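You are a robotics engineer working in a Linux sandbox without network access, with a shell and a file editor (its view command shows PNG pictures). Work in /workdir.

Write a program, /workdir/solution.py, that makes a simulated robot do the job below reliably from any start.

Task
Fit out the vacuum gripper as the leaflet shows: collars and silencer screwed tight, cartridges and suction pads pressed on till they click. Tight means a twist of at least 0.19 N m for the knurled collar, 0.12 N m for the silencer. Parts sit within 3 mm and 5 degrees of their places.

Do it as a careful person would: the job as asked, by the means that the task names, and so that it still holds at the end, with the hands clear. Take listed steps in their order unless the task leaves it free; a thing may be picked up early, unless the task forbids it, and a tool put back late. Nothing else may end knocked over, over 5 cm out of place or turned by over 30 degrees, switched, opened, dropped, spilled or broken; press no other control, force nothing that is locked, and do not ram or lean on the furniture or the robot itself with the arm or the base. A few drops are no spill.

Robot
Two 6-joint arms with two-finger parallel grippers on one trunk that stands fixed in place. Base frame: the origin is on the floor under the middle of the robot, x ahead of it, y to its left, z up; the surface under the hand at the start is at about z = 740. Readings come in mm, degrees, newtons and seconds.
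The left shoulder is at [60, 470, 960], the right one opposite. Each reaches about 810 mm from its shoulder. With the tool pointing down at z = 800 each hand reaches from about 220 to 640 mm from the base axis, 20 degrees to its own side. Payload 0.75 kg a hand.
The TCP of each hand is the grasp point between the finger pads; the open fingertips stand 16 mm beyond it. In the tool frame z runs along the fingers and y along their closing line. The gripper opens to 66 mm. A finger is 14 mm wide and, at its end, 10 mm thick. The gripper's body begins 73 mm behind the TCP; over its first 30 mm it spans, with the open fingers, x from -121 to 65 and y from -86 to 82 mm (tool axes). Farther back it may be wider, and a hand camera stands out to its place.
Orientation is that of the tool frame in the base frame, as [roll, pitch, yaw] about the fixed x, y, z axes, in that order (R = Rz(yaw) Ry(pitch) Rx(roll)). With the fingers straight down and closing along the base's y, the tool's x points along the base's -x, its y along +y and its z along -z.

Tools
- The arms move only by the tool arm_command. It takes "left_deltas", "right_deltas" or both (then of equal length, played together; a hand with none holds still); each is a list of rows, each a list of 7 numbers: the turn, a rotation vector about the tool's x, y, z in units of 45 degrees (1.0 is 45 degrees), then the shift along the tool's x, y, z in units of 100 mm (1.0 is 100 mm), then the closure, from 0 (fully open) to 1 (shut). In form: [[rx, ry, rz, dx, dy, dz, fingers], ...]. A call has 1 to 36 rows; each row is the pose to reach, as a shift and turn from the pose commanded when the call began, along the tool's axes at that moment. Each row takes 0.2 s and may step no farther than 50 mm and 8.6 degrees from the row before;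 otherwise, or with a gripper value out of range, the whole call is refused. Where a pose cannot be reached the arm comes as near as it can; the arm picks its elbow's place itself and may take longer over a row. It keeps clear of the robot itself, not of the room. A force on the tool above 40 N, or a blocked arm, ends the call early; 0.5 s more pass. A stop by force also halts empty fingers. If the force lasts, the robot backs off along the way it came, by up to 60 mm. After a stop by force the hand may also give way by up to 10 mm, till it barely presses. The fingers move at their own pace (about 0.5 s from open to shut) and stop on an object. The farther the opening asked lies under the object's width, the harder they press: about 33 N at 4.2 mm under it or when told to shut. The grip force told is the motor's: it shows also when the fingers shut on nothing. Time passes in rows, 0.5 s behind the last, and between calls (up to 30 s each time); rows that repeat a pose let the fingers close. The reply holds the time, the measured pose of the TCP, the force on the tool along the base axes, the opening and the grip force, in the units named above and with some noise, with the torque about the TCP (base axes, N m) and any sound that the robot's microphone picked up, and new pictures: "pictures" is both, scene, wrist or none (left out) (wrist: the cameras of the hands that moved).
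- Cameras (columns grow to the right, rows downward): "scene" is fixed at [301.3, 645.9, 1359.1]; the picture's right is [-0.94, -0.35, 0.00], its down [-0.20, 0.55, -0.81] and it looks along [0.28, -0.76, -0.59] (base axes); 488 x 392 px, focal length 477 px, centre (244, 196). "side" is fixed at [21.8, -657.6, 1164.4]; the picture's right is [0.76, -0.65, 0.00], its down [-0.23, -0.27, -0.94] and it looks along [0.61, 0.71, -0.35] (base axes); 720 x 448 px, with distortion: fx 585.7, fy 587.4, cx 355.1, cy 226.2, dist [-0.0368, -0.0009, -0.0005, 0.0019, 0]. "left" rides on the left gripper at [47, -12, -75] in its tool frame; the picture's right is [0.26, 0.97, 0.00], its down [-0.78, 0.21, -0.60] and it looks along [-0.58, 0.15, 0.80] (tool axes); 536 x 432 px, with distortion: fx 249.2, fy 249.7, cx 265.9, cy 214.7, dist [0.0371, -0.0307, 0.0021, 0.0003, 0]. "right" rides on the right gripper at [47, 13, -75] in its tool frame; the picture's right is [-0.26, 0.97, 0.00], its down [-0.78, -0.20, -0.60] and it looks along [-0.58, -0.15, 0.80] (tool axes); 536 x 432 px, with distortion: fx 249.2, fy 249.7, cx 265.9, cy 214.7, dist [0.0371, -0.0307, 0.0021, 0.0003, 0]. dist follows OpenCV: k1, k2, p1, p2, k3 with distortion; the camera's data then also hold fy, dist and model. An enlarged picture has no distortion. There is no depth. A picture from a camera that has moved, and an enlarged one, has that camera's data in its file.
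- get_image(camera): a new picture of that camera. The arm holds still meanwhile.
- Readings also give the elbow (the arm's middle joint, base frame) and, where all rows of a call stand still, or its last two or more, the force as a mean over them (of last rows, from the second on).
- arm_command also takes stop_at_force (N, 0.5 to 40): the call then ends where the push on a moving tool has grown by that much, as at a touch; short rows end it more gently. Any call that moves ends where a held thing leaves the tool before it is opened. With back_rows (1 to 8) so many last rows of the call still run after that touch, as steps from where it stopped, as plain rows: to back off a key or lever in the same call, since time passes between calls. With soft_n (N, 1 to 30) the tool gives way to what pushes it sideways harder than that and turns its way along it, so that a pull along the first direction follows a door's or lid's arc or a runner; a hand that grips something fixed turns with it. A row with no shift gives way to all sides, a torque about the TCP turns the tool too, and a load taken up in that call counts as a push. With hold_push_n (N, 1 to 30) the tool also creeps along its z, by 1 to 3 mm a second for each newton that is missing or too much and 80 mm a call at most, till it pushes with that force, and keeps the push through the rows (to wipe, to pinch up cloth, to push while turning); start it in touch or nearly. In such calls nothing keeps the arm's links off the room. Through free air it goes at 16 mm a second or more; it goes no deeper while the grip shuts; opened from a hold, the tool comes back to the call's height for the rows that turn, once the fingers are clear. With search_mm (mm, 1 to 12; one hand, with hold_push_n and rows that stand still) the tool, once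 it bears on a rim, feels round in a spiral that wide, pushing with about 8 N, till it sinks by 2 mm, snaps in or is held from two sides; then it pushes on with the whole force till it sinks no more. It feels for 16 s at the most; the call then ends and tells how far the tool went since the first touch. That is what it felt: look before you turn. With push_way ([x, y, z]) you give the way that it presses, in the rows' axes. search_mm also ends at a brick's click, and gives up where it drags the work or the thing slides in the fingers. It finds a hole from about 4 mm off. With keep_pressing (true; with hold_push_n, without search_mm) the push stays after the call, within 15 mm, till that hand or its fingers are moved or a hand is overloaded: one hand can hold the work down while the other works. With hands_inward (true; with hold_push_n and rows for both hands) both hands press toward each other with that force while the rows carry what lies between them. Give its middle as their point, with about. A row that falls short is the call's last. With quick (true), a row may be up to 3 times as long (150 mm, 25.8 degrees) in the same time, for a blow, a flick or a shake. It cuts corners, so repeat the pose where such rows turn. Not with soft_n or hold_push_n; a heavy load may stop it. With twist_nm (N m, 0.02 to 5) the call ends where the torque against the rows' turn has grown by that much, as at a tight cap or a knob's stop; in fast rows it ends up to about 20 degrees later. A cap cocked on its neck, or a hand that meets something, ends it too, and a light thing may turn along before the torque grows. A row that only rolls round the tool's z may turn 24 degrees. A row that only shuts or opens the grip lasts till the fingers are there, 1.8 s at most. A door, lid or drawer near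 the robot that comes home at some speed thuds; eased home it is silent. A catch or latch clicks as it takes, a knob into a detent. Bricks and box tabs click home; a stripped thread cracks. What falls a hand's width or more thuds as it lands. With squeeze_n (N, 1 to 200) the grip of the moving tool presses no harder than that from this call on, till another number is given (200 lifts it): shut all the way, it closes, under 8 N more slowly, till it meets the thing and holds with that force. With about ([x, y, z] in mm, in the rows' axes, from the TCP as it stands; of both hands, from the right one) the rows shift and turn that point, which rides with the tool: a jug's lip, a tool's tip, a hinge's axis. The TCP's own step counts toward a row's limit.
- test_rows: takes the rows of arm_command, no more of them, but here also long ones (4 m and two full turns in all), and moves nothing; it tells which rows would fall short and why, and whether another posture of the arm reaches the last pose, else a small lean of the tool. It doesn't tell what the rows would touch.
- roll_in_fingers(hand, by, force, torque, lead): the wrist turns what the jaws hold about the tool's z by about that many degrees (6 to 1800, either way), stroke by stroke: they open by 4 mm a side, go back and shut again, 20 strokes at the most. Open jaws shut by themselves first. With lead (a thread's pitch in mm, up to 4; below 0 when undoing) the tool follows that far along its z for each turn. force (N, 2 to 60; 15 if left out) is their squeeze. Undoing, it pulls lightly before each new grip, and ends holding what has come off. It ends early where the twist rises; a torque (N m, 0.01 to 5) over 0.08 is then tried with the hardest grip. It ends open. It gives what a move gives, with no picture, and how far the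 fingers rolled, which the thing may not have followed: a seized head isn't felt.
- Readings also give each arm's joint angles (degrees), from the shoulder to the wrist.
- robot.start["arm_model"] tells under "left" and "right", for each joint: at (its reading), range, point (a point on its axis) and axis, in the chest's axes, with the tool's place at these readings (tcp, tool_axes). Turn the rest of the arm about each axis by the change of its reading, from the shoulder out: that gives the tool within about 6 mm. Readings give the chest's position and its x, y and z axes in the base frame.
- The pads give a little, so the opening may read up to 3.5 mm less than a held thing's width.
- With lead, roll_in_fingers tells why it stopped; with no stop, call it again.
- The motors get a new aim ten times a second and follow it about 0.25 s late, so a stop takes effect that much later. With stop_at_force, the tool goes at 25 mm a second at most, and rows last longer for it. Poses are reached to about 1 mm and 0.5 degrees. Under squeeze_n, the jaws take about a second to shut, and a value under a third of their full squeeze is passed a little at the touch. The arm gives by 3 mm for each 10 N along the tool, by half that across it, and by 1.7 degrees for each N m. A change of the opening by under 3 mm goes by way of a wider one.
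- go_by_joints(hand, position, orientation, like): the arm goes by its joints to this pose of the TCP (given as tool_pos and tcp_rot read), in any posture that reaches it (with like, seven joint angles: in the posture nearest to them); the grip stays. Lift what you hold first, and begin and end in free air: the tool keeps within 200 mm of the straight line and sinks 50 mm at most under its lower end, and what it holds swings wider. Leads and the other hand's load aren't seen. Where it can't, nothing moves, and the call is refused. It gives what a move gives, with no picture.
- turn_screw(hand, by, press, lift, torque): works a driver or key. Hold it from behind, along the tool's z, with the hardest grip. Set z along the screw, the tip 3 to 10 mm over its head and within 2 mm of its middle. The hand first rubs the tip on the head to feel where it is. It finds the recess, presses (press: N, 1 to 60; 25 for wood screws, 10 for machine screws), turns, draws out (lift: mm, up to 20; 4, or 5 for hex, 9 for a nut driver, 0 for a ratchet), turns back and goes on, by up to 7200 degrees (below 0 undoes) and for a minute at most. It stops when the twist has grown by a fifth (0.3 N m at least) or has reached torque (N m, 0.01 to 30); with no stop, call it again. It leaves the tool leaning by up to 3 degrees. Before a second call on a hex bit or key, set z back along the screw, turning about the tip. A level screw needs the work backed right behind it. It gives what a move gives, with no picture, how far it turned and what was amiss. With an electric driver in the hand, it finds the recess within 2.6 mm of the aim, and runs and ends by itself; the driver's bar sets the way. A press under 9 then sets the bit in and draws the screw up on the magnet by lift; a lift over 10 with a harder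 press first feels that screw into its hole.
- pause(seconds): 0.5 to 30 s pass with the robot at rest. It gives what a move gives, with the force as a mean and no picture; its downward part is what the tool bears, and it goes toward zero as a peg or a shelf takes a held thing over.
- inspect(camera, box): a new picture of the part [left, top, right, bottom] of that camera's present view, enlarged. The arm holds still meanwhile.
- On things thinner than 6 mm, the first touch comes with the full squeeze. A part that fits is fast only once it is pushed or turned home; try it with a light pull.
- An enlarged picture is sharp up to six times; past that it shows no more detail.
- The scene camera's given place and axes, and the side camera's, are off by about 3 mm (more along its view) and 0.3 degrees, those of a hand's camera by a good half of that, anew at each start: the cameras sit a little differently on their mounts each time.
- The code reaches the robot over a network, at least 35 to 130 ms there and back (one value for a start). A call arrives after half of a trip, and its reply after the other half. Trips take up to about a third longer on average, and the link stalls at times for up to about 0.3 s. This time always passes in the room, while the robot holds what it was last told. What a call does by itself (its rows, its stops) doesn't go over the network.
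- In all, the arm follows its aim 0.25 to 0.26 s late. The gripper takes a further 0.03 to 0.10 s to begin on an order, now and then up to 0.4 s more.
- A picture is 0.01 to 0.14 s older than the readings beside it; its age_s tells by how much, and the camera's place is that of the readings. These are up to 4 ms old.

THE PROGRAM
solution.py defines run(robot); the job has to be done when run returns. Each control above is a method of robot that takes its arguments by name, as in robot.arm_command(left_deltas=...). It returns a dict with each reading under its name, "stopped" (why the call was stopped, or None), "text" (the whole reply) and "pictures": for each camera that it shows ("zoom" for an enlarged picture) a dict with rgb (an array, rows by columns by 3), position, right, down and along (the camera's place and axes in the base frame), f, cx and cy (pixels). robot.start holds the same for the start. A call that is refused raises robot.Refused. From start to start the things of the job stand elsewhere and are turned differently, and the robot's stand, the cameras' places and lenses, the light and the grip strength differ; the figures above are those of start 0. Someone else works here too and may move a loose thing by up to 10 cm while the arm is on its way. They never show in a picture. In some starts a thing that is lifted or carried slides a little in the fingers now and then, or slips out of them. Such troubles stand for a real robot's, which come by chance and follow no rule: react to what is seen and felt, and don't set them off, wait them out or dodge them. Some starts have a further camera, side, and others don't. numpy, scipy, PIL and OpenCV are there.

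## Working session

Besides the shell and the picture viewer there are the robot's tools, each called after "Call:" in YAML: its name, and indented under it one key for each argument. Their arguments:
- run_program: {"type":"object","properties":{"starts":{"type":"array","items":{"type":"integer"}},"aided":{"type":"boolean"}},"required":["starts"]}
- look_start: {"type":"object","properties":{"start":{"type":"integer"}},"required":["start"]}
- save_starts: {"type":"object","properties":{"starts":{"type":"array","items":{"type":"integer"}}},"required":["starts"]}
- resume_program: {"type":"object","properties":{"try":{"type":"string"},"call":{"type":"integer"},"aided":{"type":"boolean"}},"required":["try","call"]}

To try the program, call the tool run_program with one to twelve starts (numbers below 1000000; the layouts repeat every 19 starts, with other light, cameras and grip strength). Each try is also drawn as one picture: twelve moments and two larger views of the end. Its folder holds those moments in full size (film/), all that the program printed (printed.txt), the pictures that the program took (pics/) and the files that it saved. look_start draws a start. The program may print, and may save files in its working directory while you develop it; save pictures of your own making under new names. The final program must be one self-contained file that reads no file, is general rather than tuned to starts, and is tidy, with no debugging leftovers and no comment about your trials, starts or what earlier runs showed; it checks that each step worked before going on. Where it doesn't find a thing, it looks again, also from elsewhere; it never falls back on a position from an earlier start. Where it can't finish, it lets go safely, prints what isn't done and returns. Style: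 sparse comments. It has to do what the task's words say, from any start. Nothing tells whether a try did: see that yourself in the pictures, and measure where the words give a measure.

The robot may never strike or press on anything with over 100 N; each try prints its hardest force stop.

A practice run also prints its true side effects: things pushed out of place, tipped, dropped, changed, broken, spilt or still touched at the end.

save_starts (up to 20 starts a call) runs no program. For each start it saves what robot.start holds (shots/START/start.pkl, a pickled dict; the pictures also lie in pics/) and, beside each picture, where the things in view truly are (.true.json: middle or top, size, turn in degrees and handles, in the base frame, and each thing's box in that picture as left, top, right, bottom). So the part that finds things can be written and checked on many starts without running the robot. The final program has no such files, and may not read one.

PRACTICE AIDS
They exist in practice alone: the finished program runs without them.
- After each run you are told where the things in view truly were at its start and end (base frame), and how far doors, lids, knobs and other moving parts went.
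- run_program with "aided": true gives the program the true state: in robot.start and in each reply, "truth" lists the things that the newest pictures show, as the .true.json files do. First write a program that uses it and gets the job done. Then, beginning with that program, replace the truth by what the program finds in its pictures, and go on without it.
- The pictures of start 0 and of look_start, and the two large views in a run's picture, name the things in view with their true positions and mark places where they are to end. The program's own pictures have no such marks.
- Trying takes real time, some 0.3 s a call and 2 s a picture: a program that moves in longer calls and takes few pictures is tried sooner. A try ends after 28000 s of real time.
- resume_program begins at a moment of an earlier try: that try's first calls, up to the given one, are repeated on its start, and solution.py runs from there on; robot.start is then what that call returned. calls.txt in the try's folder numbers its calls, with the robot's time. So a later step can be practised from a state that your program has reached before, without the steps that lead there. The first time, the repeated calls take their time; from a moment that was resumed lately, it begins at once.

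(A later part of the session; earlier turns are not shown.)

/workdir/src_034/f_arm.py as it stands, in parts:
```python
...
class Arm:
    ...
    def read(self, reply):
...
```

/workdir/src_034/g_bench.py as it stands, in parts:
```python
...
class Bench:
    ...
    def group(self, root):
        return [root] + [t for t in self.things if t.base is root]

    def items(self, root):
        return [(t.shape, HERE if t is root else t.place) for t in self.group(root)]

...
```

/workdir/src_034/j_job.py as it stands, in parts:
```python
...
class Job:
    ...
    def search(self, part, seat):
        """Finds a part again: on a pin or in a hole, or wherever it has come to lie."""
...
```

View /workdir/runs/034_start74/film.png

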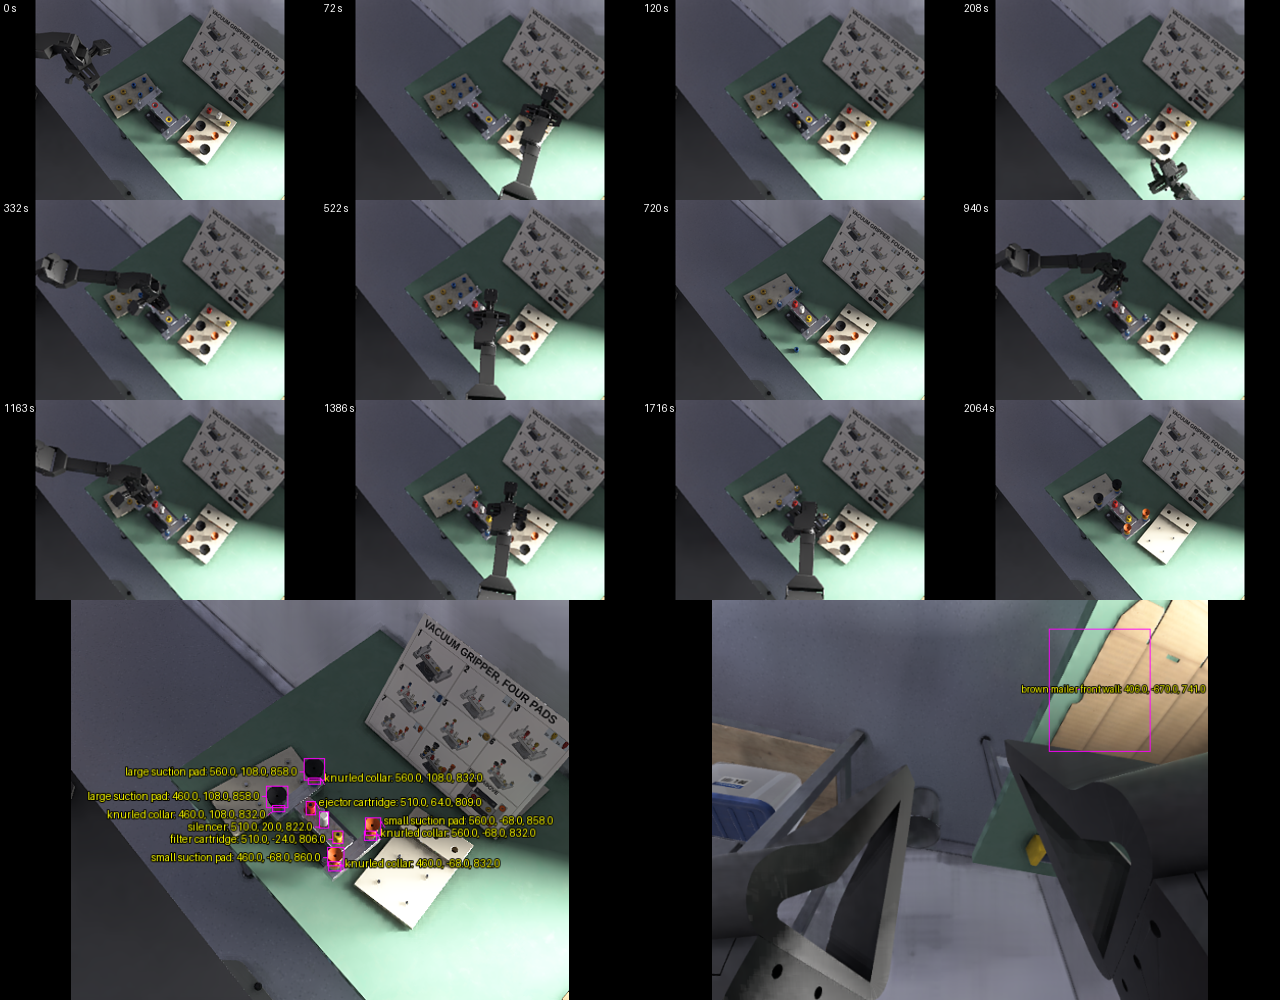

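```bash
cd /workdir; ls *.py; grep -n "LEAFLET" -A6 src/c_model.py | head -30; grep -n "^TOP\|TOP =" src/*.py; cat dev.py; ls runs/034_start74/pics | tail -60 | tr '\n' ' '
```

```text
base0.py
calib_shapes.py
dev.py
drops.py
e0.py
e1.py
e10.py
e11.py
e12.py
e13.py
e14.py
e15.py
e16.py
e17.py
e2.py
e3.py
e4.py
e5.py
e6.py
e7.py
e8.py
e9.py
ed.py
fastlay.py
final_024.py
kin0.py
lib.py
mont.py
p1.py
p2.py
p3.py
p4.py
replay.py
showlog.py
sl.py
solution.py
t1.py
t10.py
t11.py
t12.py
t13.py
t14.py
t15.py
t16.py
t17.py
t18.py
t19.py
t2.py
t20.py
t21.py
t22.py
t23.py
t24.py
t25.py
t26.py
t27.py
t28.py
t29.py
t3.py
t30.py
t31.py
t32.py
t33.py
t34.py
t35.py
t36.py
t37.py
t38.py
t39.py
t4.py
t40.py
t41.py
t42.py
t43.py
t44.py
t45.py
t46.py
t47.py
t48.py
t49.py
t5.py
t50.py
t51.py
t52.py
t53.py
t54.py
t55.py
t56.py
t57.py
t58.py
t59.py
t6.py
t60.py
t61.py
t62.py
t63.py
t64.py
t65.py
t66.py
t67.py
t68.py
t7.py
t8.py
t9.py
tools.py
83:LEAFLET = [("silencer", (0, 0)), ("ejector", (0, 44)), ("filter", (0, -44))] + [
84-    (kind, at) for kind, posts in (("sleeve", POSTS), ("collar", POSTS), ("large pad", POSTS[:2]),
85-                                   ("small pad", POSTS[2:])) for at in posts]
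86-
87-
88-@dataclass
89-class Part:
src/c_model.py:4:TOP = 64.0
src/f_arm.py:12:STAND_FRONT, STAND_TOP = 185.0, 840.0
import pickle, time, sys, traceback, os
np.set_printoptions(precision=1, suppress=True, linewidth=220)
LOG, EXTRA, LIMIT, T0 = [], [], [2400, 780], [time.time()]
class Spy:
    def __init__(self, robot, n=0):
        self.r, self.n, self.start, self.Refused, self.truth, self.t = robot, n, robot.start, robot.Refused, None, 0
    def __getattr__(self, name):
        if name.startswith('__'): raise AttributeError(name)
        f = getattr(self.r, name)
        def call(**k):
            if self.n > LIMIT[0] or time.time() - T0[0] > LIMIT[1]: raise RuntimeError('too long')
            r = f(**k); self.n += 1; self.t = r.get('t', self.t)
            if r.get("truth"): self.truth = r["truth"]
            LOG.append((self.n, name, k, {a: b for a, b in r.items() if a not in ("pictures", "text")}))
            if 'search_mm' in k: P('SEEK',r['text'][-200:].replace('\n',' | '))
            if r.get('heard') or (r.get('stopped') and 'torque grew' not in r['stopped']): P('!!', r.get('heard'), r.get('stopped'))
            return r
        return call
SPY=[None]
def P(*a): print('#%d t%.0f'%(SPY[0].n,SPY[0].t),*a,flush=True)
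def draw(fit, name):
    im = cv2.resize((255 * (fit.view.rgb / 255.) ** .75).astype(np.uint8), None, fx=1.5, fy=1.5, interpolation=cv2.INTER_CUBIC)
    for f in (fit, getattr(fit, "also", None)):
        if f is not None and len(f.hits):
            for u, h in zip(f.flow()[0], f.hits):
                cv2.circle(im, tuple(np.round(((u + .5) * 1.5 - .5) * 16).astype(int)), 12, (0, 255, 0) if h > .4 else (255, 0, 255), -1, cv2.LINE_AA, 4)
    cv2.imwrite(name + ".jpg", im[..., ::-1], [cv2.IMWRITE_JPEG_QUALITY, 80])
def truths():
    t=SPY[0].truth or []; return [x for x in (t['things'] if isinstance(t,dict) else t) if 'centre' in x and 'tilt' in x]
def nearest_truth(p):
    th=[t for t in truths() if 'board' not in t['name']]
    if not th: return ''
    t=min(th,key=lambda t:np.linalg.norm(t['centre']-p)); return 'true %s %s d%s yaw %s tilt %s'%(t['name'][:8],t['centre'],t['centre']-p,t['yaw'],t['tilt'])
def wrap(cls,name,before=None,after=None):
    f=getattr(cls,name)
    def g(self,*a,**k):
        b=before(self,*a,**k) if before else None
        r=f(self,*a,**k)
        if after: after(self,r,b,*a,**k)
        return r
    setattr(cls,name,g)
FITS=[]; DEPTH=[0]
def _in(s,*a): DEPTH[0]+=1
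def _out(s,r,b,*a):
    DEPTH[0]-=1
    if not DEPTH[0]: FITS.append(s); del FITS[:-6]
wrap(Fit,'run',_in,_out)
def since(fit): return FITS[[f is fit for f in FITS].index(True)+1:]
def tilt_of(T): return np.arccos(-T[2,2])/DEG
def _look(s,r,b,arm,*a,**k):
    s.fit=FITS[-1]
    d=gap(arm.true(b[1])[0],b[0]); tip=arm.at(PINCH); near=sorted(r,key=lambda t:np.linalg.norm(t.pose[:3,3]-tip))[:1]
    P(' look %.2f n%d'%(s.fit.score,len(s.fit.hits)),d[:3],d[3:]/DEG,' '.join('%s %.2f'%(t.kind,r[t]) for t in near+[t for t in r if t.base is None and t not in near]))
    if not arm.held: draw(s.fit,'f%04d'%SPY[0].n)
wrap(Bench,'look',lambda s,arm,*a,**k:(arm.pose,arm.q.copy()),_look)
def _grip(s,r,b,arm,*a):
    s.fit.also=FITS[-1] if FITS[-1].score>FITS[-2].score+.1 else FITS[-2]
    e=gap(arm.hold@frame(None,UP*PARTS[arm.held.kind].pinch),b@frame(None,UP*PARTS[arm.held.kind].pinch))
    P('  grip %.2f n%d'%(s.fit.also.score,len(s.fit.also.hits)),e[:3],e[3:5]/DEG,'o',arm.opening,nearest_truth(arm.at(apply(arm.hold,UP*PARTS[arm.held.kind].height/2)))); draw(s.fit,'f%04d'%SPY[0].n)
wrap(Bench,'look_at_grip',lambda s,arm,*a:arm.hold.copy(),_grip)
wrap(Bench,'calibrate',None,lambda s,r,b,arm:P('mount %.2f'%FITS[-1].score,arm.mount[:3,3]))
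wrap(Hand,'pinch',lambda s,part,T:P('PICK',s.side,part.kind,part.pose[:3,3],'tilt %.0f'%tilt_of(T.pose),T.aside if T.aside.any() else '','' if standing(part.pose) else ('axis',part.pose[:3,2],'q',s.q/DEG)),lambda s,r,b,part,T:P('  held o',s.opening,apply(s.hold,T.point)-PINCH))
wrap(Hand,'lower',lambda s,*a,**k:SPY[0].n,lambda s,r,b,p,g,*a,**k:SPY[0].n>b and P('  lower %d calls'%(SPY[0].n-b),g-s.at(p),'F',s.push))
wrap(Hand,'sink',lambda s,*a,**k:SPY[0].n,lambda s,r,b,g,*a,**k:P('  sink %d calls'%(SPY[0].n-b),s.at(s.foot)-g,'F',s.push))
wrap(Hand,'insert',lambda s,seat,T:P('INSERT',seat.kind,seat.at,'tilt %.0f'%tilt_of(T)))
wrap(Hand,'set_down',lambda s,end,T:P('SET',end[:3,3],'slant %.0f'%slant(end),'tilt %.0f'%tilt_of(T)))
wrap(Hand,'screw',lambda s,*a:P('SCREW',s.side),lambda s,r,b,*a:P('screwed',r,'tilt %.0f'%tilt_of(s.pose)))
wrap(Arm,'roll',lambda s,*a,**k:(s.rolled,s.opening),lambda s,r,b,to,pace,*k:k and P('  roll %.0f..%.0f'%(b[0],s.rolled),k,r[r.find(':')+2:][:14] and 'STOP '+r[r.find(':')+2:][:14],'tw %.2f'%s.twist,'o',b[1],s.opening,'F',s.push))
wrap(Job,'route',lambda s,*a:time.process_time(),lambda s,r,b,*a:P('route %.1fs'%(time.process_time()-b),r[0].side,r[2] is not None and r[2][:3,3]))
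wrap(Bench,'gauge',None,lambda s,r,b,arm,part:(setattr(s.fit,'also',max(since(s.fit),key=lambda f:f.score)),P('  gauge %.2f n%d'%(s.fit.also.score,len(s.fit.also.hits)),'z%.1f'%(part.place[2,3]-TOP),'lean',part.pose[:2,2]/DEG,'home',PARTS[part.kind].home,nearest_truth(apply(part.pose,UP*PARTS[part.kind].height/2))),draw(s.fit,'f%04d'%SPY[0].n)))
wrap(Hand,'entered',None,lambda s,r,b,seat:P('  entered',r,s.at(s.foot)-seat.point(PARTS[seat.kind].mouth)))
wrap(Hand,'lift',lambda s,h:(SPY[0].n,s.at(PINCH)),lambda s,r,b,h:P('  lift %d calls'%(SPY[0].n-b[0]),s.at(PINCH)-b[1],'o',s.opening))
def _rep(s,why):
    P('TROUBLE',why,[f.name for f in traceback.extract_tb(sys.exc_info()[2]) if f.name!='g'][2:])
Job.report=_rep
wrap(Job,'search',lambda s,part,seat:P('SEARCH',part.kind,part.pose[:3,3]),lambda s,r,b,part,seat:P('  found' if part in s.bench.things else '  NOT found',part.pose[:3,3],part.pose[:3,2],part.base and part.base.kind,[(t['centre'],t['tilt']) for t in truths() if part.kind.split()[0] in t['name']]))
wrap(Stray,'weigh',lambda s,*a,**k:time.process_time(),lambda s,r,b,v,*a,**k:P('  weigh %.0fs'%(time.process_time()-b),'wrist' if v.fingers else 'zoom',[('%.2f'%g.worth,int(g.peers),g.middle.round().astype(int).tolist(),round(g.pose[2,2]),'B'*bool(g.base)) for g in sorted(s.guesses,key=lambda g:-g.worth)[:3]]))
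wrap(Bench,'follow_boards',lambda s:[b.pose for b in s.boards],lambda s,r,old:P('boards moved',[gap(b.pose,o)[[0,1,5]]*[1,1,57] for b,o in zip(s.boards,old)]))
wrap(Job,'fill',lambda s,seat:P('=====',seat.kind,seat.at),lambda s,r,b,seat:P('done',seat.done))
real_run=run
def main(robot):
    real_run(robot); robot.get_image(camera='scene')
    P('END',[(t['name'][:5],t['tilt']) for t in truths() if t['tilt']>2])
def run(robot):
    EXTRA.append({k:v for k,v in robot.start.items() if k!='pictures'})
    T0[0]=time.time(); out=sys.stdout; sys.stdout=open('out.txt','w'); SPY[0]=Spy(robot)
    try: main(SPY[0])
    except Exception: traceback.print_exc(file=sys.stdout); print(traceback.format_exc()[-200:],file=out)
    finally:
        pickle.dump((robot.start.get('arm_model'),LOG,[],EXTRA),open('log.pkl','wb')); sys.stdout.flush(); sys.stdout=out
637_left.json 637_left.png 650_left.json 650_left.png 652_left.json 652_left.png 666_left.json 666_left.png 669_left.json 669_left.png 744_left.json 744_left.png 747_left.json 747_left.png 749_left.json 749_left.png 760_left.json 760_left.png 762_left.json 762_left.png 771_right.json 771_right.png 773_right.json 773_right.png 794_scene.json 794_scene.png 795_zoom.json 795_zoom.png 797_left.json 797_left.png 799_left.json 799_left.png 802_right.json 802_right.png 804_right.json 804_right.png 813_right.json 813_right.png 815_right.json 815_right.png 827_right.json 827_right.png 830_right.json 830_right.png 919_right.json 919_right.png 922_left.json 922_left.png 924_left.json 924_left.png 935_left.json 935_left.png 937_left.json 937_left.png 951_left.json 951_left.png 956_right.json 956_right.png 958_right.json 958_right.png 
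```

```bash
cd /workdir; for d in runs/032_start72 runs/030_start55; do grep -nE "pad" $d/out.txt | grep -vE " look " | cut -c1-200 | tail -24; done; tail -60 runs/032_start72/out.txt | cut -c1-200
```

```text
372:#703 t1271 ===== large pad (50, 88)
375:#705 t1276 PICK right large pad [ 381.4 -386.6  754. ] tilt 0  
381:#718 t1290 INSERT large pad (50, 88) tilt 0
395:#737 t1315 ===== large pad (-50, 88)
398:#739 t1320 PICK right large pad [ 421.6 -291.6  754. ] tilt 0  
404:#751 t1332 INSERT large pad (-50, 88) tilt 0
418:#774 t1361 ===== small pad (50, -88)
421:#776 t1366 PICK right small pad [ 353.1 -320.6  754. ] tilt 0  
427:#786 t1377 INSERT small pad (50, -88) tilt 0
443:#807 t1404 PICK right small pad [ 414.8 -216.4  840.6] tilt 0  
452:#828 t1427 ===== small pad (-50, -88)
455:#830 t1432 PICK right small pad [ 447.9 -359.   754. ] tilt 0  
461:#840 t1442 INSERT small pad (-50, -88) tilt 0
477:#861 t1470 PICK right small pad [ 314.8 -216.3  839.4] tilt 0  
418:#827 t1497 ===== large pad (50, 88)
421:#829 t1510 PICK right large pad [ 535.9 -219.   754. ] tilt 0  
436:#873 t1577 PICK left large pad [401.  -29.6 740. ] tilt 15  
442:#884 t1589 INSERT large pad (50, 88) tilt 15
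456:#905 t1614 ===== large pad (-50, 88)
459:#908 t1636 PICK right large pad [ 595.5 -135.6  754. ] tilt 36  
465:#921 t1650 INSERT large pad (-50, 88) tilt 36
481:#945 t1678 ===== small pad (50, -88)
484:#947 t1685 PICK right small pad [ 607.6 -207.1  754. ] tilt 24  
490:#959 t1697 INSERT small pad (50, -88) tilt 24
506:#983 t1725 PICK right small pad [559.2 -73.8 840.3] tilt 24  
515:#1011 t1753 ===== small pad (-50, -88)
518:#1013 t1759 PICK right small pad [ 521.9 -149.7  754. ] tilt 6  
524:#1044 t1791 INSERT small pad (-50, -88) tilt 6
540:#1064 t1817 PICK right small pad [459.2 -74.5 839.3] tilt 6  
#788 t1381   grip 0.64 n56 [ 0.1 -0.2  0.1] [0.4 0.1] o 28.2 true small su [409.0, -219.0, 907.0] d[-4.2 -1.5 -0.2] yaw 120.0 tilt 1
#790 t1383  look 0.70 n658 [0.  0.2 0.1] [-0.  -0.1  0. ] collar 0.59 frame 0.72 pad board 0.67
#790 t1383   grip 0.70 n57 [-0.1 -0.1  0.1] [ 0.7 -0.7] o 28.2 true small su [410.0, -220.0, 882.0] d[-4.2 -2.  -0.6] yaw 120.0 tilt 0
#793 t1386   lower 3 calls [ 0.3 -0.5  0.8] F 2.3
#796 t1389   sink 3 calls [ 0.5  0.1 -4.7] F 7.2
#797 t1390  look 0.68 n573 [-0.3  0.2  0.3] [ 0.1 -0.1  0. ] collar 0.56 frame 0.71 pad board 0.72
#797 t1390   grip 0.70 n55 [ 0.4 -0.1 -0.1] [0.5 0.8] o 28.2 true small su [410.0, -218.0, 865.0] d[-4.7 -1.8  0.1] yaw 120.0 tilt 2
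#797 t1390   entered True [-0.2 -0.3 -5.1]
#799 t1392 !! snap None
#799 t1392   sink 2 calls [1.3 0.7 2.7] F 9.2
#801 t1394   sink 2 calls [0.8 0.4 0.4] F 15.2
#805 t1400  look 0.66 n708 [-0.8 -0.4 -1.1] [ 0.2  0.  -0.2] small pad 0.57 frame 0.58 pad board 0.76
#805 t1400   gauge 0.74 n91 z36.6 lean [1.8 2.6] home 36 true small su [411.0, -218.0, 858.0] d[-4.4 -2.5 -0.6] yaw 120.0 tilt 3
#807 t1404  look 0.69 n811 [0.3 0.6 0.7] [-0.3 -0.   0. ] small pad 0.72 frame 0.67 pad board 0.66
#807 t1404 PICK right small pad [ 414.8 -216.4  840.6] tilt 0  
#809 t1406  look 0.69 n753 [-0.6 -0.1 -0.6] [-0.2  0.1 -0. ] small pad 0.71 frame 0.71 pad board 0.61
#810 t1408   lower 1 calls [ 0.4 -0.4 -1.2] F 2.5
#820 t1418   lower 10 calls [-0.8  0.3  1.2] F -2.5
#821 t1419   held o 28.2 [-0.1  0.  -1.7]
#825 t1423   lower 4 calls [ 0.1 -0.3 -1.1] F 0.9
#828 t1427  look 0.69 n715 [ 0.3 -0.1  0.3] [ 0.3 -0.2 -0. ] small pad 0.66 frame 0.62 pad board 0.76
#828 t1427   gauge 0.73 n90 z36.6 lean [-0.9  0.9] home 36 true small su [410.0, -218.0, 858.0] d[-4.5 -1.9 -0.6] yaw 120.0 tilt 0
#828 t1427 done True
#828 t1427 ===== small pad (-50, -88)
#828 t1427 route 0.2s right False
#830 t1432  look 0.78 n175 [ 0.1  0.3 -0.5] [ 0.1  0.3 -0.1] small pad 0.73 pad board 0.82
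#830 t1432 PICK right small pad [ 447.9 -359.   754. ] tilt 0  
#832 t1434  look 0.80 n156 [-0.  -0.2 -0.1] [ 0.   0.1 -0.1] small pad 0.79 pad board 0.81
#833 t1435   lower 1 calls [ 0.9  0.4 -0.4] F 2.5
#836 t1438   lower 3 calls [ 0.1 -0.3 -0.7] F 2.3
#837 t1439   held o 28.1 [-1.1 -0.   0. ]
#840 t1442   lift 3 calls [-1.7 -0.5 23.3] o 28.1
#840 t1442 INSERT small pad (-50, -88) tilt 0
#842 t1446  look 0.70 n372 [ 0.3 -0.3  1.6] [ 0.1  0.  -0. ] collar 0.71 frame 0.59 pad board 0.77
#842 t1446   grip 0.73 n53 [-0.4 -0.2 -0.3] [ 0.6 -1.4] o 28.1 true small su [310.0, -217.0, 909.0] d[-4.1 -1.1 -1.4] yaw 141.0 tilt 3
#844 t1449  look 0.70 n301 [-0.4  0.6 -1. ] [-0.1  0.1  0.1] collar 0.63 frame 0.56 pad board 0.79
#844 t1449   grip 0.75 n55 [ 0.  -0.1 -0. ] [0.4 0.2] o 28.1 true small su [309.0, -219.0, 880.0] d[-4.4 -1.2 -0.6] yaw 141.0 tilt 1
#848 t1454   lower 4 calls [-0.5 -0.6  1.7] F 1.1
#851 t1457   sink 3 calls [ 0.1  0.2 -5. ] F 6.8
#852 t1458  look 0.74 n313 [0.1 0.4 0.2] [ 0.  -0.1  0. ] collar 0.70 frame 0.61 pad board 0.80
#852 t1458   grip 0.69 n59 [ 0.5 -0.1  0.5] [0.4 2. ] o 28.2 true small su [311.0, -217.0, 865.0] d[-4.2 -1.5  0.3] yaw 142.0 tilt 3
#852 t1458   entered True [-0.1 -0.  -5.3]
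#854 t1460 !! snap None
#854 t1460   sink 2 calls [-0.1 -0.1  0.8] F 9.5
#855 t1461   sink 1 calls [0.3 0.3 0.2] F 14.5
#859 t1467  look 0.59 n666 [ 0.4 -0.6 -1.9] [ 0.3 -0.2  0. ] small pad 0.47 frame 0.53 sleeve board 0.65 pad board 0.65
#859 t1467   gauge 0.77 n92 z35.4 lean [2.6 4. ] home 36 true small su [311.0, -217.0, 858.0] d[-4.6 -1.9  0.6] yaw 141.0 tilt 5
#861 t1470  look 0.71 n716 [0.4 0.3 1.8] [-0.3  0.3 -0.1] small pad 0.72 frame 0.68 sleeve board 0.70 pad board 0.70
#861 t1470 PICK right small pad [ 314.8 -216.3  839.4] tilt 0  
#863 t1473  look 0.73 n643 [-0.3  0.1  0.3] [-0.  0. -0.] small pad 0.74 frame 0.65 pad board 0.78
#864 t1474   lower 1 calls [0.9 0.3 0.7] F 1.3
#870 t1480   lower 6 calls [ 0.4 -0.6  2. ] F -3.0
#871 t1481   held o 28.2 [-0.2  0.  -2. ]
#875 t1485   lower 4 calls [ 0.1 -0.9 -1.2] F 7.5
#878 t1489  look 0.66 n645 [ 0.5 -0.  -1. ] [0.2 0.1 0.2] small pad 0.71 frame 0.55 sleeve board 0.70 pad board 0.65
#878 t1489   gauge 0.75 n89 z36.1 lean [-0.5  0.8] home 36 true small su [310.0, -218.0, 858.0] d[-4.7 -1.9 -0.1] yaw 141.0 tilt 1
#878 t1489 done True
#883 t1495   lift 3 calls [ 0.2  0.6 26.2] o 44.2
all parts are fitted
#886 t1500 END [('large', 3), ('eject', 3)]
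```

```bash
cd /workdir; ls runs/034_start74/pics | grep png | sort -n | tail -32 | tr '\n' ' '; head -5 runs/034_start74/calls.txt; grep -l "resume\|arm_model" e*.py; sed -n 95,223p src/g_bench.py
```

```text
1020_right.png 1030_right.png 1032_right.png 1042_left.png 1044_left.png 1060_left.png 1062_left.png 1070_left.png 1084_left.png 1087_right.png 1089_right.png 1103_right.png 1105_right.png 1124_right.png 1126_right.png 1128_right.png 1140_right.png 1142_right.png 1146_right.png 1157_right.png 1159_right.png 1161_right.png 1173_right.png 1175_right.png 1177_right.png 1191_right.png 1193_right.png 1203_right.png 1216_right.png 1218_right.png 1220_right.png 1242_right.png 1 3.9 s arm_command
2 6.9 s arm_command
3 7.0 s get_image
4 26.6 s arm_command
5 27.5 s arm_command
e0.py
e1.py
        roots = [t for t in self.things if t.base is None and t is not self.leaflet]
        free = np.linalg.cholesky(S)
        screens = [(self.leaflet.shape, self.leaflet.pose)]
        if arm.held:
            screens.append((arm.held.shape, arm.pose @ arm.hold))
        fit = Fit(view, eye, free, [Body(t.place, self.items(t), t.free) for t in roots], screens).run()
        if fit.score < 0.42:
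            return {}
        arm.learn(fit.eye, 4 * free @ fit.spread[:6, :6] @ free.T)
        shown = {}
        for k, root in enumerate(roots):
            share, count = fit.support(k)
            if root.free is not None and share > 0.4 and count > 20:
                root.place = fit.poses[k]
                if root in self.boards:
                    root.free = on_table(1.0, 0.4)
            for j, thing in enumerate(self.group(root)):
                share, count = fit.support(k, j)
                if count > 15:
                    shown[thing] = share
        return shown

    def look_at_grip(self, arm, view):
        """Corrects how the held part sits between the fingers. True if it is seen there."""
        pivot = frame(None, PINCH)
        fits = []
        for loose in (1, 3):
            free = np.diag([1.2 * loose, 0.3, 1.2 * loose, 1.0 * DEG, 3 * loose * DEG])
            body = Body(pivot, [(arm.held.shape, inv(pivot) @ arm.hold)], np.vstack([free, np.zeros(5)]))
            fits.append(Fit(view, arm.mount, np.zeros((6, 0)), [body], margin=0.008).run())
        fit = fits[fits[1].score > fits[0].score + 0.1]
        if fit.score > 0.35:
            arm.hold = fit.poses[0] @ inv(pivot) @ arm.hold
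        return fit.score > 0.35

    def gauge(self, arm, part):
        """Corrects how high a fitted part sits and how it leans. True if it is seen there."""
        spec, view = PARTS[part.kind], arm.picture()
        self.look(arm, view)
        screens = [(t.shape, t.pose) for t in self.group(self.frame) if t is not part]
        pivot, loose, fits = frame(None, UP * 6), (4 if spec.clicks else 0.5) * DEG, []
        for height in {part.place[2, 3], TOP + spec.rest, TOP + spec.home}:
            body = Body(self.frame.pose @ flat(*part.place[:2, 3], 0, height) @ pivot, [(part.shape, inv(pivot))],
                        np.diag([0.8, 0.8, 3, loose, loose, 0])[:, :5])
            fits.append(Fit(view, arm.pose @ arm.mount, np.zeros((6, 0)), [body], screens).run())
        fit = max(fits, key=lambda fit: fit.score)
        if fit.score < (0.3 if spec.pitch else 0.4):
            return False
        seen = inv(self.frame.pose) @ fit.poses[0] @ inv(pivot)
        part.place = frame(seen[:3, :3], (*part.place[:2, 3], seen[2, 3]))
        return True

    def close_up(self, point):
        """An enlarged scene picture round a point."""
        view = self.scene
        middle = np.clip(view.pixels(apply(inv(view.pose), [point]))[0], (100, 75), view.size - (100, 75))
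        box = np.r_[middle - (100, 75), middle + (100, 75)].astype(int).tolist()
        return View(self.robot.inspect(camera="scene", box=box)["pictures"]["zoom"])

    def level(self, point):
        """The height of the surface under a point."""
        tops = [TABLE]
        for thing in [self.frame] + self.boards:
            p = apply(inv(thing.pose), point)[:2]
            tops += [TABLE + b[5] for b in thing.shape.boxes if (b[:2] < p).all() and (p < b[3:5]).all()]
        return max(tops)

    def sightings(self, view, part, centre, span):
        """The poses in which the picture may show a stray part, the likeliest first."""
        eye, found = view.pose[:3, 3], []
        for rest, yaws in resting_ways(part.kind):
            for pose in hunt(view, [(part.shape, rest)], centre, (span, span), yaws, 8, 2.5):
                for height in (0, 8, 14, 26, TOP):
                    foot = pose[:3, 3] + (eye - pose[:3, 3]) * height / (eye[2] - TABLE)
                    if abs(self.level(foot) - foot[2]) < 2:
                        T = frame(pose[:3, :3], foot) @ rest
                        score, weight, T = self.match(view, part, T, on_table(3, 8 * (len(yaws) > 1)))
                        if self.vacant(part, T):
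                            found.append((score * min(2 * weight, 1) - 0.4 * self.unchanged(part, T), T))
        return [T for _, T in sorted(found, key=first, reverse=True)]

    def vacant(self, part, pose):
        """Whether the part's axis, in that pose, keeps out of all known things."""
        P = apply(pose, np.linspace(3, PARTS[part.kind].height - 3, 5)[:, None] * UP)
        return all(t.shape.distance(apply(inv(t.pose), P)).min() > 0 for t in self.things)

    def unchanged(self, part, pose):
        """The share of a part in that pose where the scene picture is still as it was at first."""
        view, spec = self.scene, PARTS[part.kind]
        P = apply(pose, [(x, y, u * spec.height) for x in (-4, 4) for y in (-4, 4) for u in (0.25, 0.45, 0.65, 0.85)])
        eye = view.pose[:3, 3]
        hidden = np.any([t.shape.hides(apply(inv(t.pose), P), apply(inv(t.pose), eye)) for t in self.things], 0)
        at = view.pixels(apply(inv(view.pose), P)).astype(np.float32)[None]
        change = view.tone - self.first_scene.tone
        change = np.linalg.norm(change - np.median(change, (0, 1)), axis=2)
        return np.mean((cv2.remap(change, at, None, cv2.INTER_LINEAR, borderValue=9)[0] < 1.2) & ~hidden)

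    def taken(self, view, point):
        """Whether a known part shows at that point of the picture."""
        eye = view.pose[:3, 3]
        rays = [apply(t.pose, UP * PARTS[t.kind].height / 2) - eye for t in self.things if t.kind in PARTS]
        return any(np.linalg.norm(np.cross(ray, unit(point - eye))) < 12 for ray in rays)

    def match(self, view, part, pose, free):
        """How well the picture shows the part near that pose, how much that counts, and the pose that it shows."""
        spec, screens = PARTS[part.kind], [(t.shape, t.pose) for t in self.things]
        fit = Fit(view, view.pose, np.zeros((6, 0)), [Body(pose, [(part.shape, HERE)], free)], screens).run(0)
        score, middle = fit.score, apply(fit.poses[0], UP * spec.height / 2)
        if not score or self.taken(view, middle):
            return 0.0, 0.0, pose
        points, plain = innards(part.kind)
        P = apply(fit.poses[0], points)
        painted = P[fit.visible(P, screens + [(plain, fit.poses[0])])]
        if spec.hue and len(painted) > 2:
            score += 0.5 * (view.tinted(spec.hue, apply(inv(view.pose), painted)).mean() - 0.8)
        sharp = view.focal[0] / np.linalg.norm(middle - view.pose[:3, 3])
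        return score, min(len(fit.hits) / 45, 3 * fit.visible(P, screens).mean(), 1) * min(sharp, 1) ** 2, fit.poses[0]

    def bare_table(self, points, margin):
        """Which of the points had only the table's own colour round them in the scene picture."""
        view = self.scene
        hue, depth, _ = cv2.split(cv2.cvtColor(cv2.blur(view.rgb, (3, 3)).astype(np.float32) / 255, cv2.COLOR_RGB2HSV))
        a = np.arange(16) * np.pi / 8
        ring = np.vstack([np.c_[np.cos(a), np.sin(a), 0 * a] * margin * u for u in (0.3, 0.65, 1)])
        at = view.pixels(apply(inv(view.pose), (np.array(points)[:, None] + ring).reshape(-1, 3))).astype(np.float32)
        hue, depth = (cv2.remap(m, at.reshape(len(points), -1, 2), None, cv2.INTER_NEAREST) for m in (hue, depth))
        return ((abs(hue - np.median(hue)) < 30) & (depth > 0.4 * np.median(depth))).mean(1)
```

```bash
cd /workdir; cp solution.py final_034.py; cat > solution.py <<'EOF'
import numpy as np
from scipy.spatial.transform import Rotation
def run(robot):
    def show(tag, r):
        t = r.get('truth') or []
        t = t['things'] if isinstance(t, dict) else t
        pads = [(x['centre'], x.get('tilt')) for x in t if 'small' in x['name']]
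        print(tag, 'o', r['right_opening'], 'F', r['right_wrist_force'], 'z', r['right_tool_pos'][2], r.get('heard'), r.get('stopped'), pads)
    r = robot.start
    show('start', r)
    R = Rotation.from_euler('xyz', r['right_tcp_rot'], degrees=True).as_matrix()
    down = R.T @ [0, 0, -1]
    def go(mm, c=1.0):
        return robot.arm_command(right_deltas=[[0, 0, 0, *map(float, down * mm / 100), c]] * 2, pictures='wrist')
    show('hold', go(0))
    for k in range(7):
        r = go(2.0); show('down', r)
        if r['right_wrist_force'][2] > 24: break
    for k in range(12):
        r = go(-2.0); show('up', r)
        if r['right_wrist_force'][2] < -12: break
    show('open', go(0, 0.3))
EOF
```

```text
(no output)
```

Call:
resume_program:
  try: "034_start74"
  call: 1177
  aided: true

```text
start 74: the program ran to its end; ended at 1897 s after 21 calls; force stops 0; side effects: none; picture: runs/035_start74/film.png
truly, at the start (base frame, mm): spacer sleeve middle [570.0, 211.0, 765.0], turned 81.0 degrees; spacer sleeve middle [561.0, 152.0, 765.0], turned 81.0 degrees; spacer sleeve middle [515.0, 220.0, 765.0], turned 81.0 degrees; spacer sleeve middle [506.0, 161.0, 765.0], turned 81.0 degrees; knurled collar middle [459.0, 229.0, 760.0], turned 81.0 degrees; large suction pad middle [597.0, -129.0, 772.0], turned 100.0 degrees; knurled collar middle [450.0, 169.0, 760.0], turned 81.0 degrees; large suction pad middle [536.0, -213.0, 772.0], turned 100.0 degrees; knurled collar middle [404.0, 237.0, 760.0], turned 81.0 degrees; small suction pad middle [609.0, -200.0, 772.0], turned 100.0 degrees; knurled collar middle [395.0, 178.0, 760.0], turned 81.0 degrees; small suction pad middle [524.0, -142.0, 772.0], turned 100.0 degrees; silencer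 middle [685.0, -150.0, 784.0], turned 100.0 degrees; ejector cartridge middle [677.0, -103.0, 771.0], turned 100.0 degrees; filter cartridge middle [694.0, -198.0, 768.0], turned 100.0 degrees; brown mailer front wall middle [406.0, -670.0, 741.0], turned to 0.0 degrees (shut 90.0, open 0.0)
truly, at the end (base frame, mm): spacer sleeve middle [570.0, 211.0, 765.0], turned 81.0 degrees; spacer sleeve middle [561.0, 152.0, 765.0], turned 81.0 degrees; spacer sleeve middle [515.0, 220.0, 765.0], turned 81.0 degrees; spacer sleeve middle [506.0, 161.0, 765.0], turned 81.0 degrees; knurled collar middle [459.0, 229.0, 760.0], turned 81.0 degrees; large suction pad middle [597.0, -129.0, 772.0], turned 100.0 degrees; knurled collar middle [450.0, 169.0, 760.0], turned 81.0 degrees; large suction pad middle [536.0, -213.0, 772.0], turned 100.0 degrees; knurled collar middle [404.0, 237.0, 760.0], turned 81.0 degrees; small suction pad middle [609.0, -200.0, 772.0], turned 100.0 degrees; knurled collar middle [395.0, 178.0, 760.0], turned 81.0 degrees; small suction pad middle [524.0, -142.0, 772.0], turned 100.0 degrees; silencer middle [510.0, 20.0, 822.0], turned 121.0 degrees; ejector cartridge middle [617.0, 98.0, 751.0], turned 30.0 degrees; filter cartridge middle [694.0, -198.0, 768.0], turned 100.0 degrees; brown mailer right outer wall middle [481.0, -788.0, 741.0], turned to -0.0 degrees (shut 90.0, open 0.0)
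truly, parts that move: brown mailer front wall turns from 90 (shut) to 0 (open) degrees: 0 at the start, 0 to 0 on the way, 0 at the end; brown mailer left lid wing turns from 90 (shut) to 0 (open) degrees: 0 at the start, 0 to 0 on the way, 0 at the end; brown mailer right outer wall turns from 90 (shut) to 0 (open) degrees: -0 at the start, -0 to -0 on the way, -0 at the end; brown mailer right back ear turns from 90 (shut) to 0 (open) degrees: 0 at the start, 0 to 0 on the way, 0 at the end
start o 0.4 F [6.0, -4.9, 3.3] z 1019.0 None None [([609.0, -200.0, 772.0], 0), ([524.0, -142.0, 772.0], 0)]
hold o 0.4 F [6.1, -5.1, 2.9] z 1018.8 None None [([609.0, -200.0, 772.0], 0), ([524.0, -142.0, 772.0], 0)]
down o 0.4 F [5.9, -6.0, 3.1] z 1014.1 None None [([609.0, -200.0, 772.0], 0), ([524.0, -142.0, 772.0], 0)]
down o 0.4 F [6.3, -4.7, 2.7] z 1014.1 None None [([609.0, -200.0, 772.0], 0), ([524.0, -142.0, 772.0], 0)]
down o 0.4 F [8.7, -6.9, 3.6] z 1008.8 None None [([609.0, -200.0, 772.0], 0), ([524.0, -142.0, 772.0], 0)]
down o 0.4 F [6.9, -5.1, 2.9] z 1006.2 None None [([609.0, -200.0, 772.0], 0), ([524.0, -142.0, 772.0], 0)]
down o 0.4 F [7.7, -5.7, 3.6] z 1005.5 None None [([609.0, -200.0, 772.0], 0), ([524.0, -142.0, 772.0], 0)]
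down o 0.4 F [6.9, -6.4, 3.0] z 1002.4 None None [([609.0, -200.0, 772.0], 0), ([524.0, -142.0, 772.0], 0)]
down o 0.4 F [7.7, -6.3, 3.2] z 1001.6 None None [([609.0, -200.0, 772.0], 0), ([524.0, -142.0, 772.0], 0)]
up o 0.4 F [3.2, -2.8, 0.1] z 1001.7 None None [([609.0, -200.0, 772.0], 0), ([524.0, -142.0, 772.0], 0)]
up o 0.4 F [-3.6, 2.7, -3.5] z 1003.9 None None [([609.0, -200.0, 772.0], 0), ([524.0, -142.0, 772.0], 0)]
up o 0.4 F [-2.6, 1.7, -3.3] z 1004.3 None None [([609.0, -200.0, 772.0], 0), ([524.0, -142.0, 772.0], 0)]
up o 0.4 F [-2.6, 3.8, -3.8] z 1006.6 None None [([609.0, -200.0, 772.0], 0), ([524.0, -142.0, 772.0], 0)]
up o 0.4 F [-3.2, 1.9, -3.7] z 1007.8 None None [([609.0, -200.0, 772.0], 0), ([524.0, -142.0, 772.0], 0)]
up o 0.4 F [-2.2, 2.0, -2.8] z 1012.2 None None [([609.0, -200.0, 772.0], 0), ([524.0, -142.0, 772.0], 0)]
up o 0.4 F [-4.6, 4.5, -4.3] z 1014.4 None None [([609.0, -200.0, 772.0], 0), ([524.0, -142.0, 772.0], 0)]
up o 0.4 F [-4.2, 3.2, -3.7] z 1014.5 None None [([609.0, -200.0, 772.0], 0), ([524.0, -142.0, 772.0], 0)]
up o 0.4 F [-4.3, 2.6, -3.9] z 1017.4 None None [([609.0, -200.0, 772.0], 0), ([524.0, -142.0, 772.0], 0)]
up o 0.4 F [-5.2, 3.9, -3.7] z 1020.2 None None [([609.0, -200.0, 772.0], 0), ([524.0, -142.0, 772.0], 0)]
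up o 0.4 F [-5.1, 3.1, -4.4] z 1022.1 None None [([609.0, -200.0, 772.0], 0), ([524.0, -142.0, 772.0], 0)]
up o 0.4 F [-5.0, 3.7, -4.0] z 1023.9 None None [([609.0, -200.0, 772.0], 0), ([524.0, -142.0, 772.0], 0)]
open o 46.3 F [-4.1, 3.2, -2.8] z 1028.7 None None [([609.0, -200.0, 772.0], 0), ([524.0, -142.0, 772.0], 0)]
```

```bash
cd /workdir; cp final_034.py solution.py
```

```text
(no output)
```

```bash
cd /workdir; cmp solution.py final_034.py && echo same; python3 - <<'EOF'
import cv2, numpy as np
ims=[]
for n in (1203,1216,1218,1220,1242,1157,1161,1173):
    im=cv2.imread('runs/034_start74/pics/%d_right.png'%n)
    im=(255*(im/255.)**.7).astype(np.uint8)
    c=im[90:330,150:390]
    c=cv2.resize(c,None,fx=1.7,fy=1.7,interpolation=cv2.INTER_CUBIC)
    cv2.putText(c,str(n),(5,20),0,.7,(0,255,255),2)
    ims.append(c)
cv2.imwrite('/tmp/m.png',np.vstack([np.hstack(ims[:4]),np.hstack(ims[4:])]))
EOF
```

```text
same
```

View /tmp/m.png

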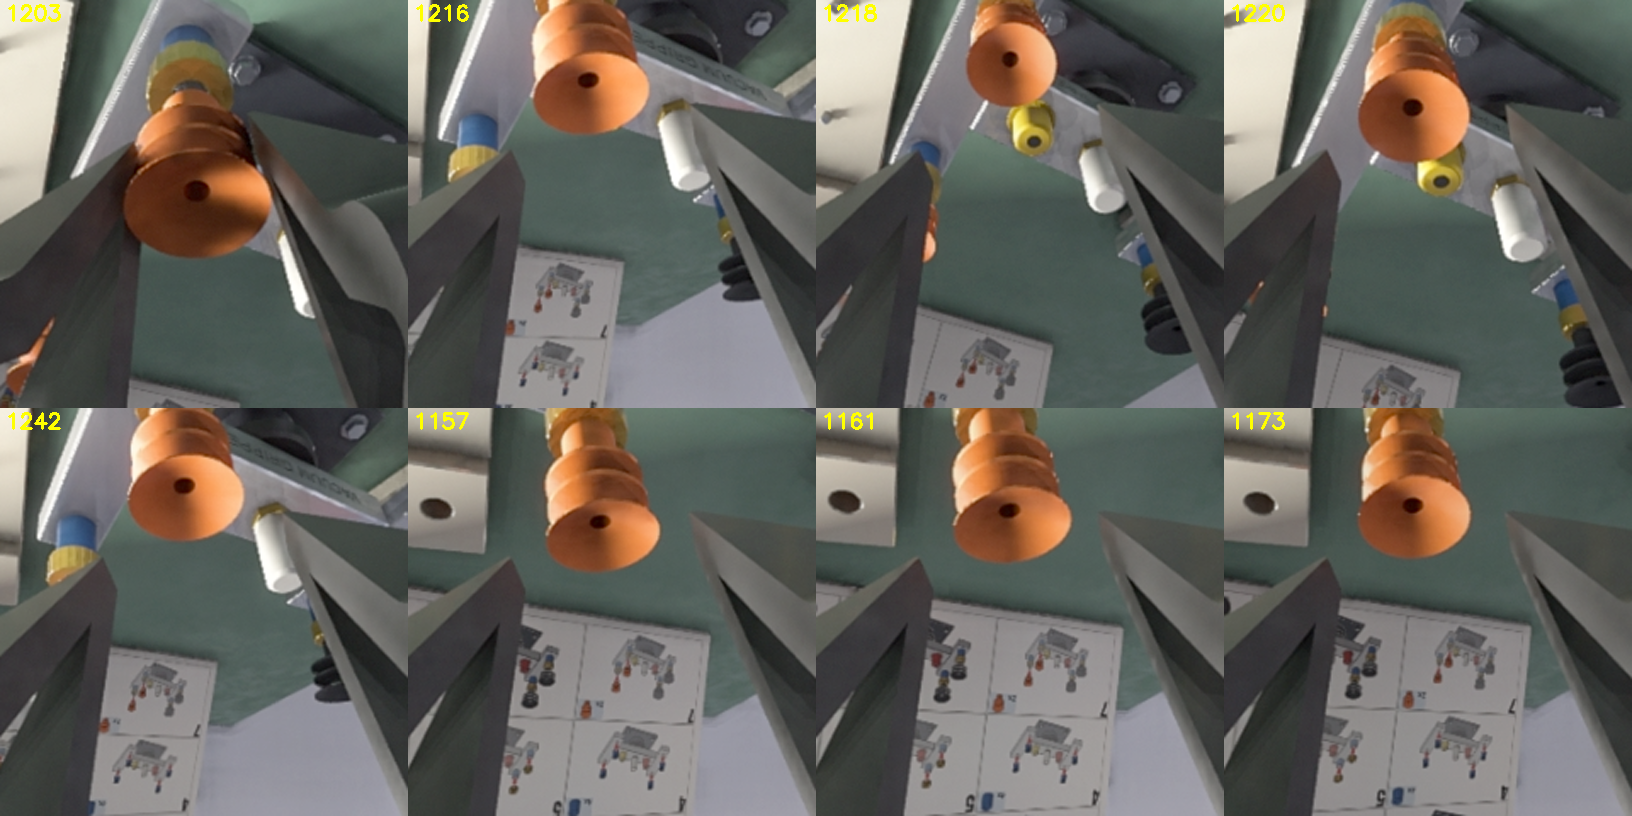

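```bash
cd /workdir; python3 - <<'EOF'
import glob,re,collections
C=collections.Counter()
for f in sorted(glob.glob('runs/*/out.txt')):
    L=open(f).read().split('\n'); snap=False; step=''
    for i,l in enumerate(L):
        if '=====' in l: snap=False; n=0
        if '!!' in l and ('snap' in l or 'click' in l): snap=True
        m=re.search(r'gauge .* z([\d.-]+) .*true (small|large) su \[[\d.]+, [-\d.]+, ([\d.]+)\].*tilt (\d+)',l)
        if m:
            C[(snap,m.group(3))]+=1
            if float(m.group(3))>858 or not snap: print(f,i+1,snap,l[:170])
print(sorted(C.items()))
EOF
```

```text
runs/019_start10/out.txt 494 True #958 t1669   gauge 0.82 n59 z35.7 lean [-0.3  1. ] home 36 true large su [460.0, 108.0, 860.0] d[-0.6  3.9  2.3] yaw 128.0 tilt 2
runs/019_start16/out.txt 596 True #1218 t1869   gauge 0.88 n66 z36.0 lean [ 1.2 -0.9] home 36 true large su [510.0, 158.0, 859.0] d[7.6 8.9 1. ] yaw 150.0 tilt 3
runs/019_start4/out.txt 432 True #830 t1378   gauge 0.85 n72 z36.9 lean [-3.  -1.7] home 36 true large su [459.0, 8.0, 859.0] d[ 7.9 -1.9  0.1] yaw 104.0 tilt 4
runs/019_start4/out.txt 441 True #848 t1397   gauge 0.85 n70 z36.8 lean [-1.2 -1.9] home 36 true large su [460.0, 7.0, 859.0] d[ 8.3 -2.8  0.2] yaw 104.0 tilt 4
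runs/020_start28/out.txt 475 True #925 t1519   gauge 0.85 n76 z36.4 lean [-1.1  1. ] home 36 true large su [560.0, 108.0, 859.0] d[-3.3 -5.5  0.6] yaw 177.0 tilt 1
runs/023_start23/out.txt 436 True #841 t1507   gauge 0.86 n76 z36.5 lean [-3.2 -1.5] home 36 true large su [459.0, 7.0, 859.0] d[-6.3 -4.7  0.5] yaw 104.0 tilt 4
runs/023_start23/out.txt 444 True #851 t1520   gauge 0.84 n76 z36.4 lean [-2.3 -1.6] home 36 true large su [459.0, 7.0, 859.0] d[-6.6 -4.6  0.6] yaw 104.0 tilt 4
runs/023_start35/out.txt 429 True #837 t1474   gauge 0.84 n76 z36.4 lean [-0.8  0.8] home 36 true large su [510.0, 158.0, 859.0] d[-0.4  2.6  0.6] yaw 137.0 tilt 1
runs/030_start57/out.txt 477 True #953 t1697   gauge 0.86 n78 z36.4 lean [-0.9  0.1] home 36 true large su [560.0, 108.0, 859.0] d[ 0.  -0.7  0.6] yaw 163.0 tilt 1
[((True, '858.0'), 260), ((True, '859.0'), 8), ((True, '860.0'), 1)]
```

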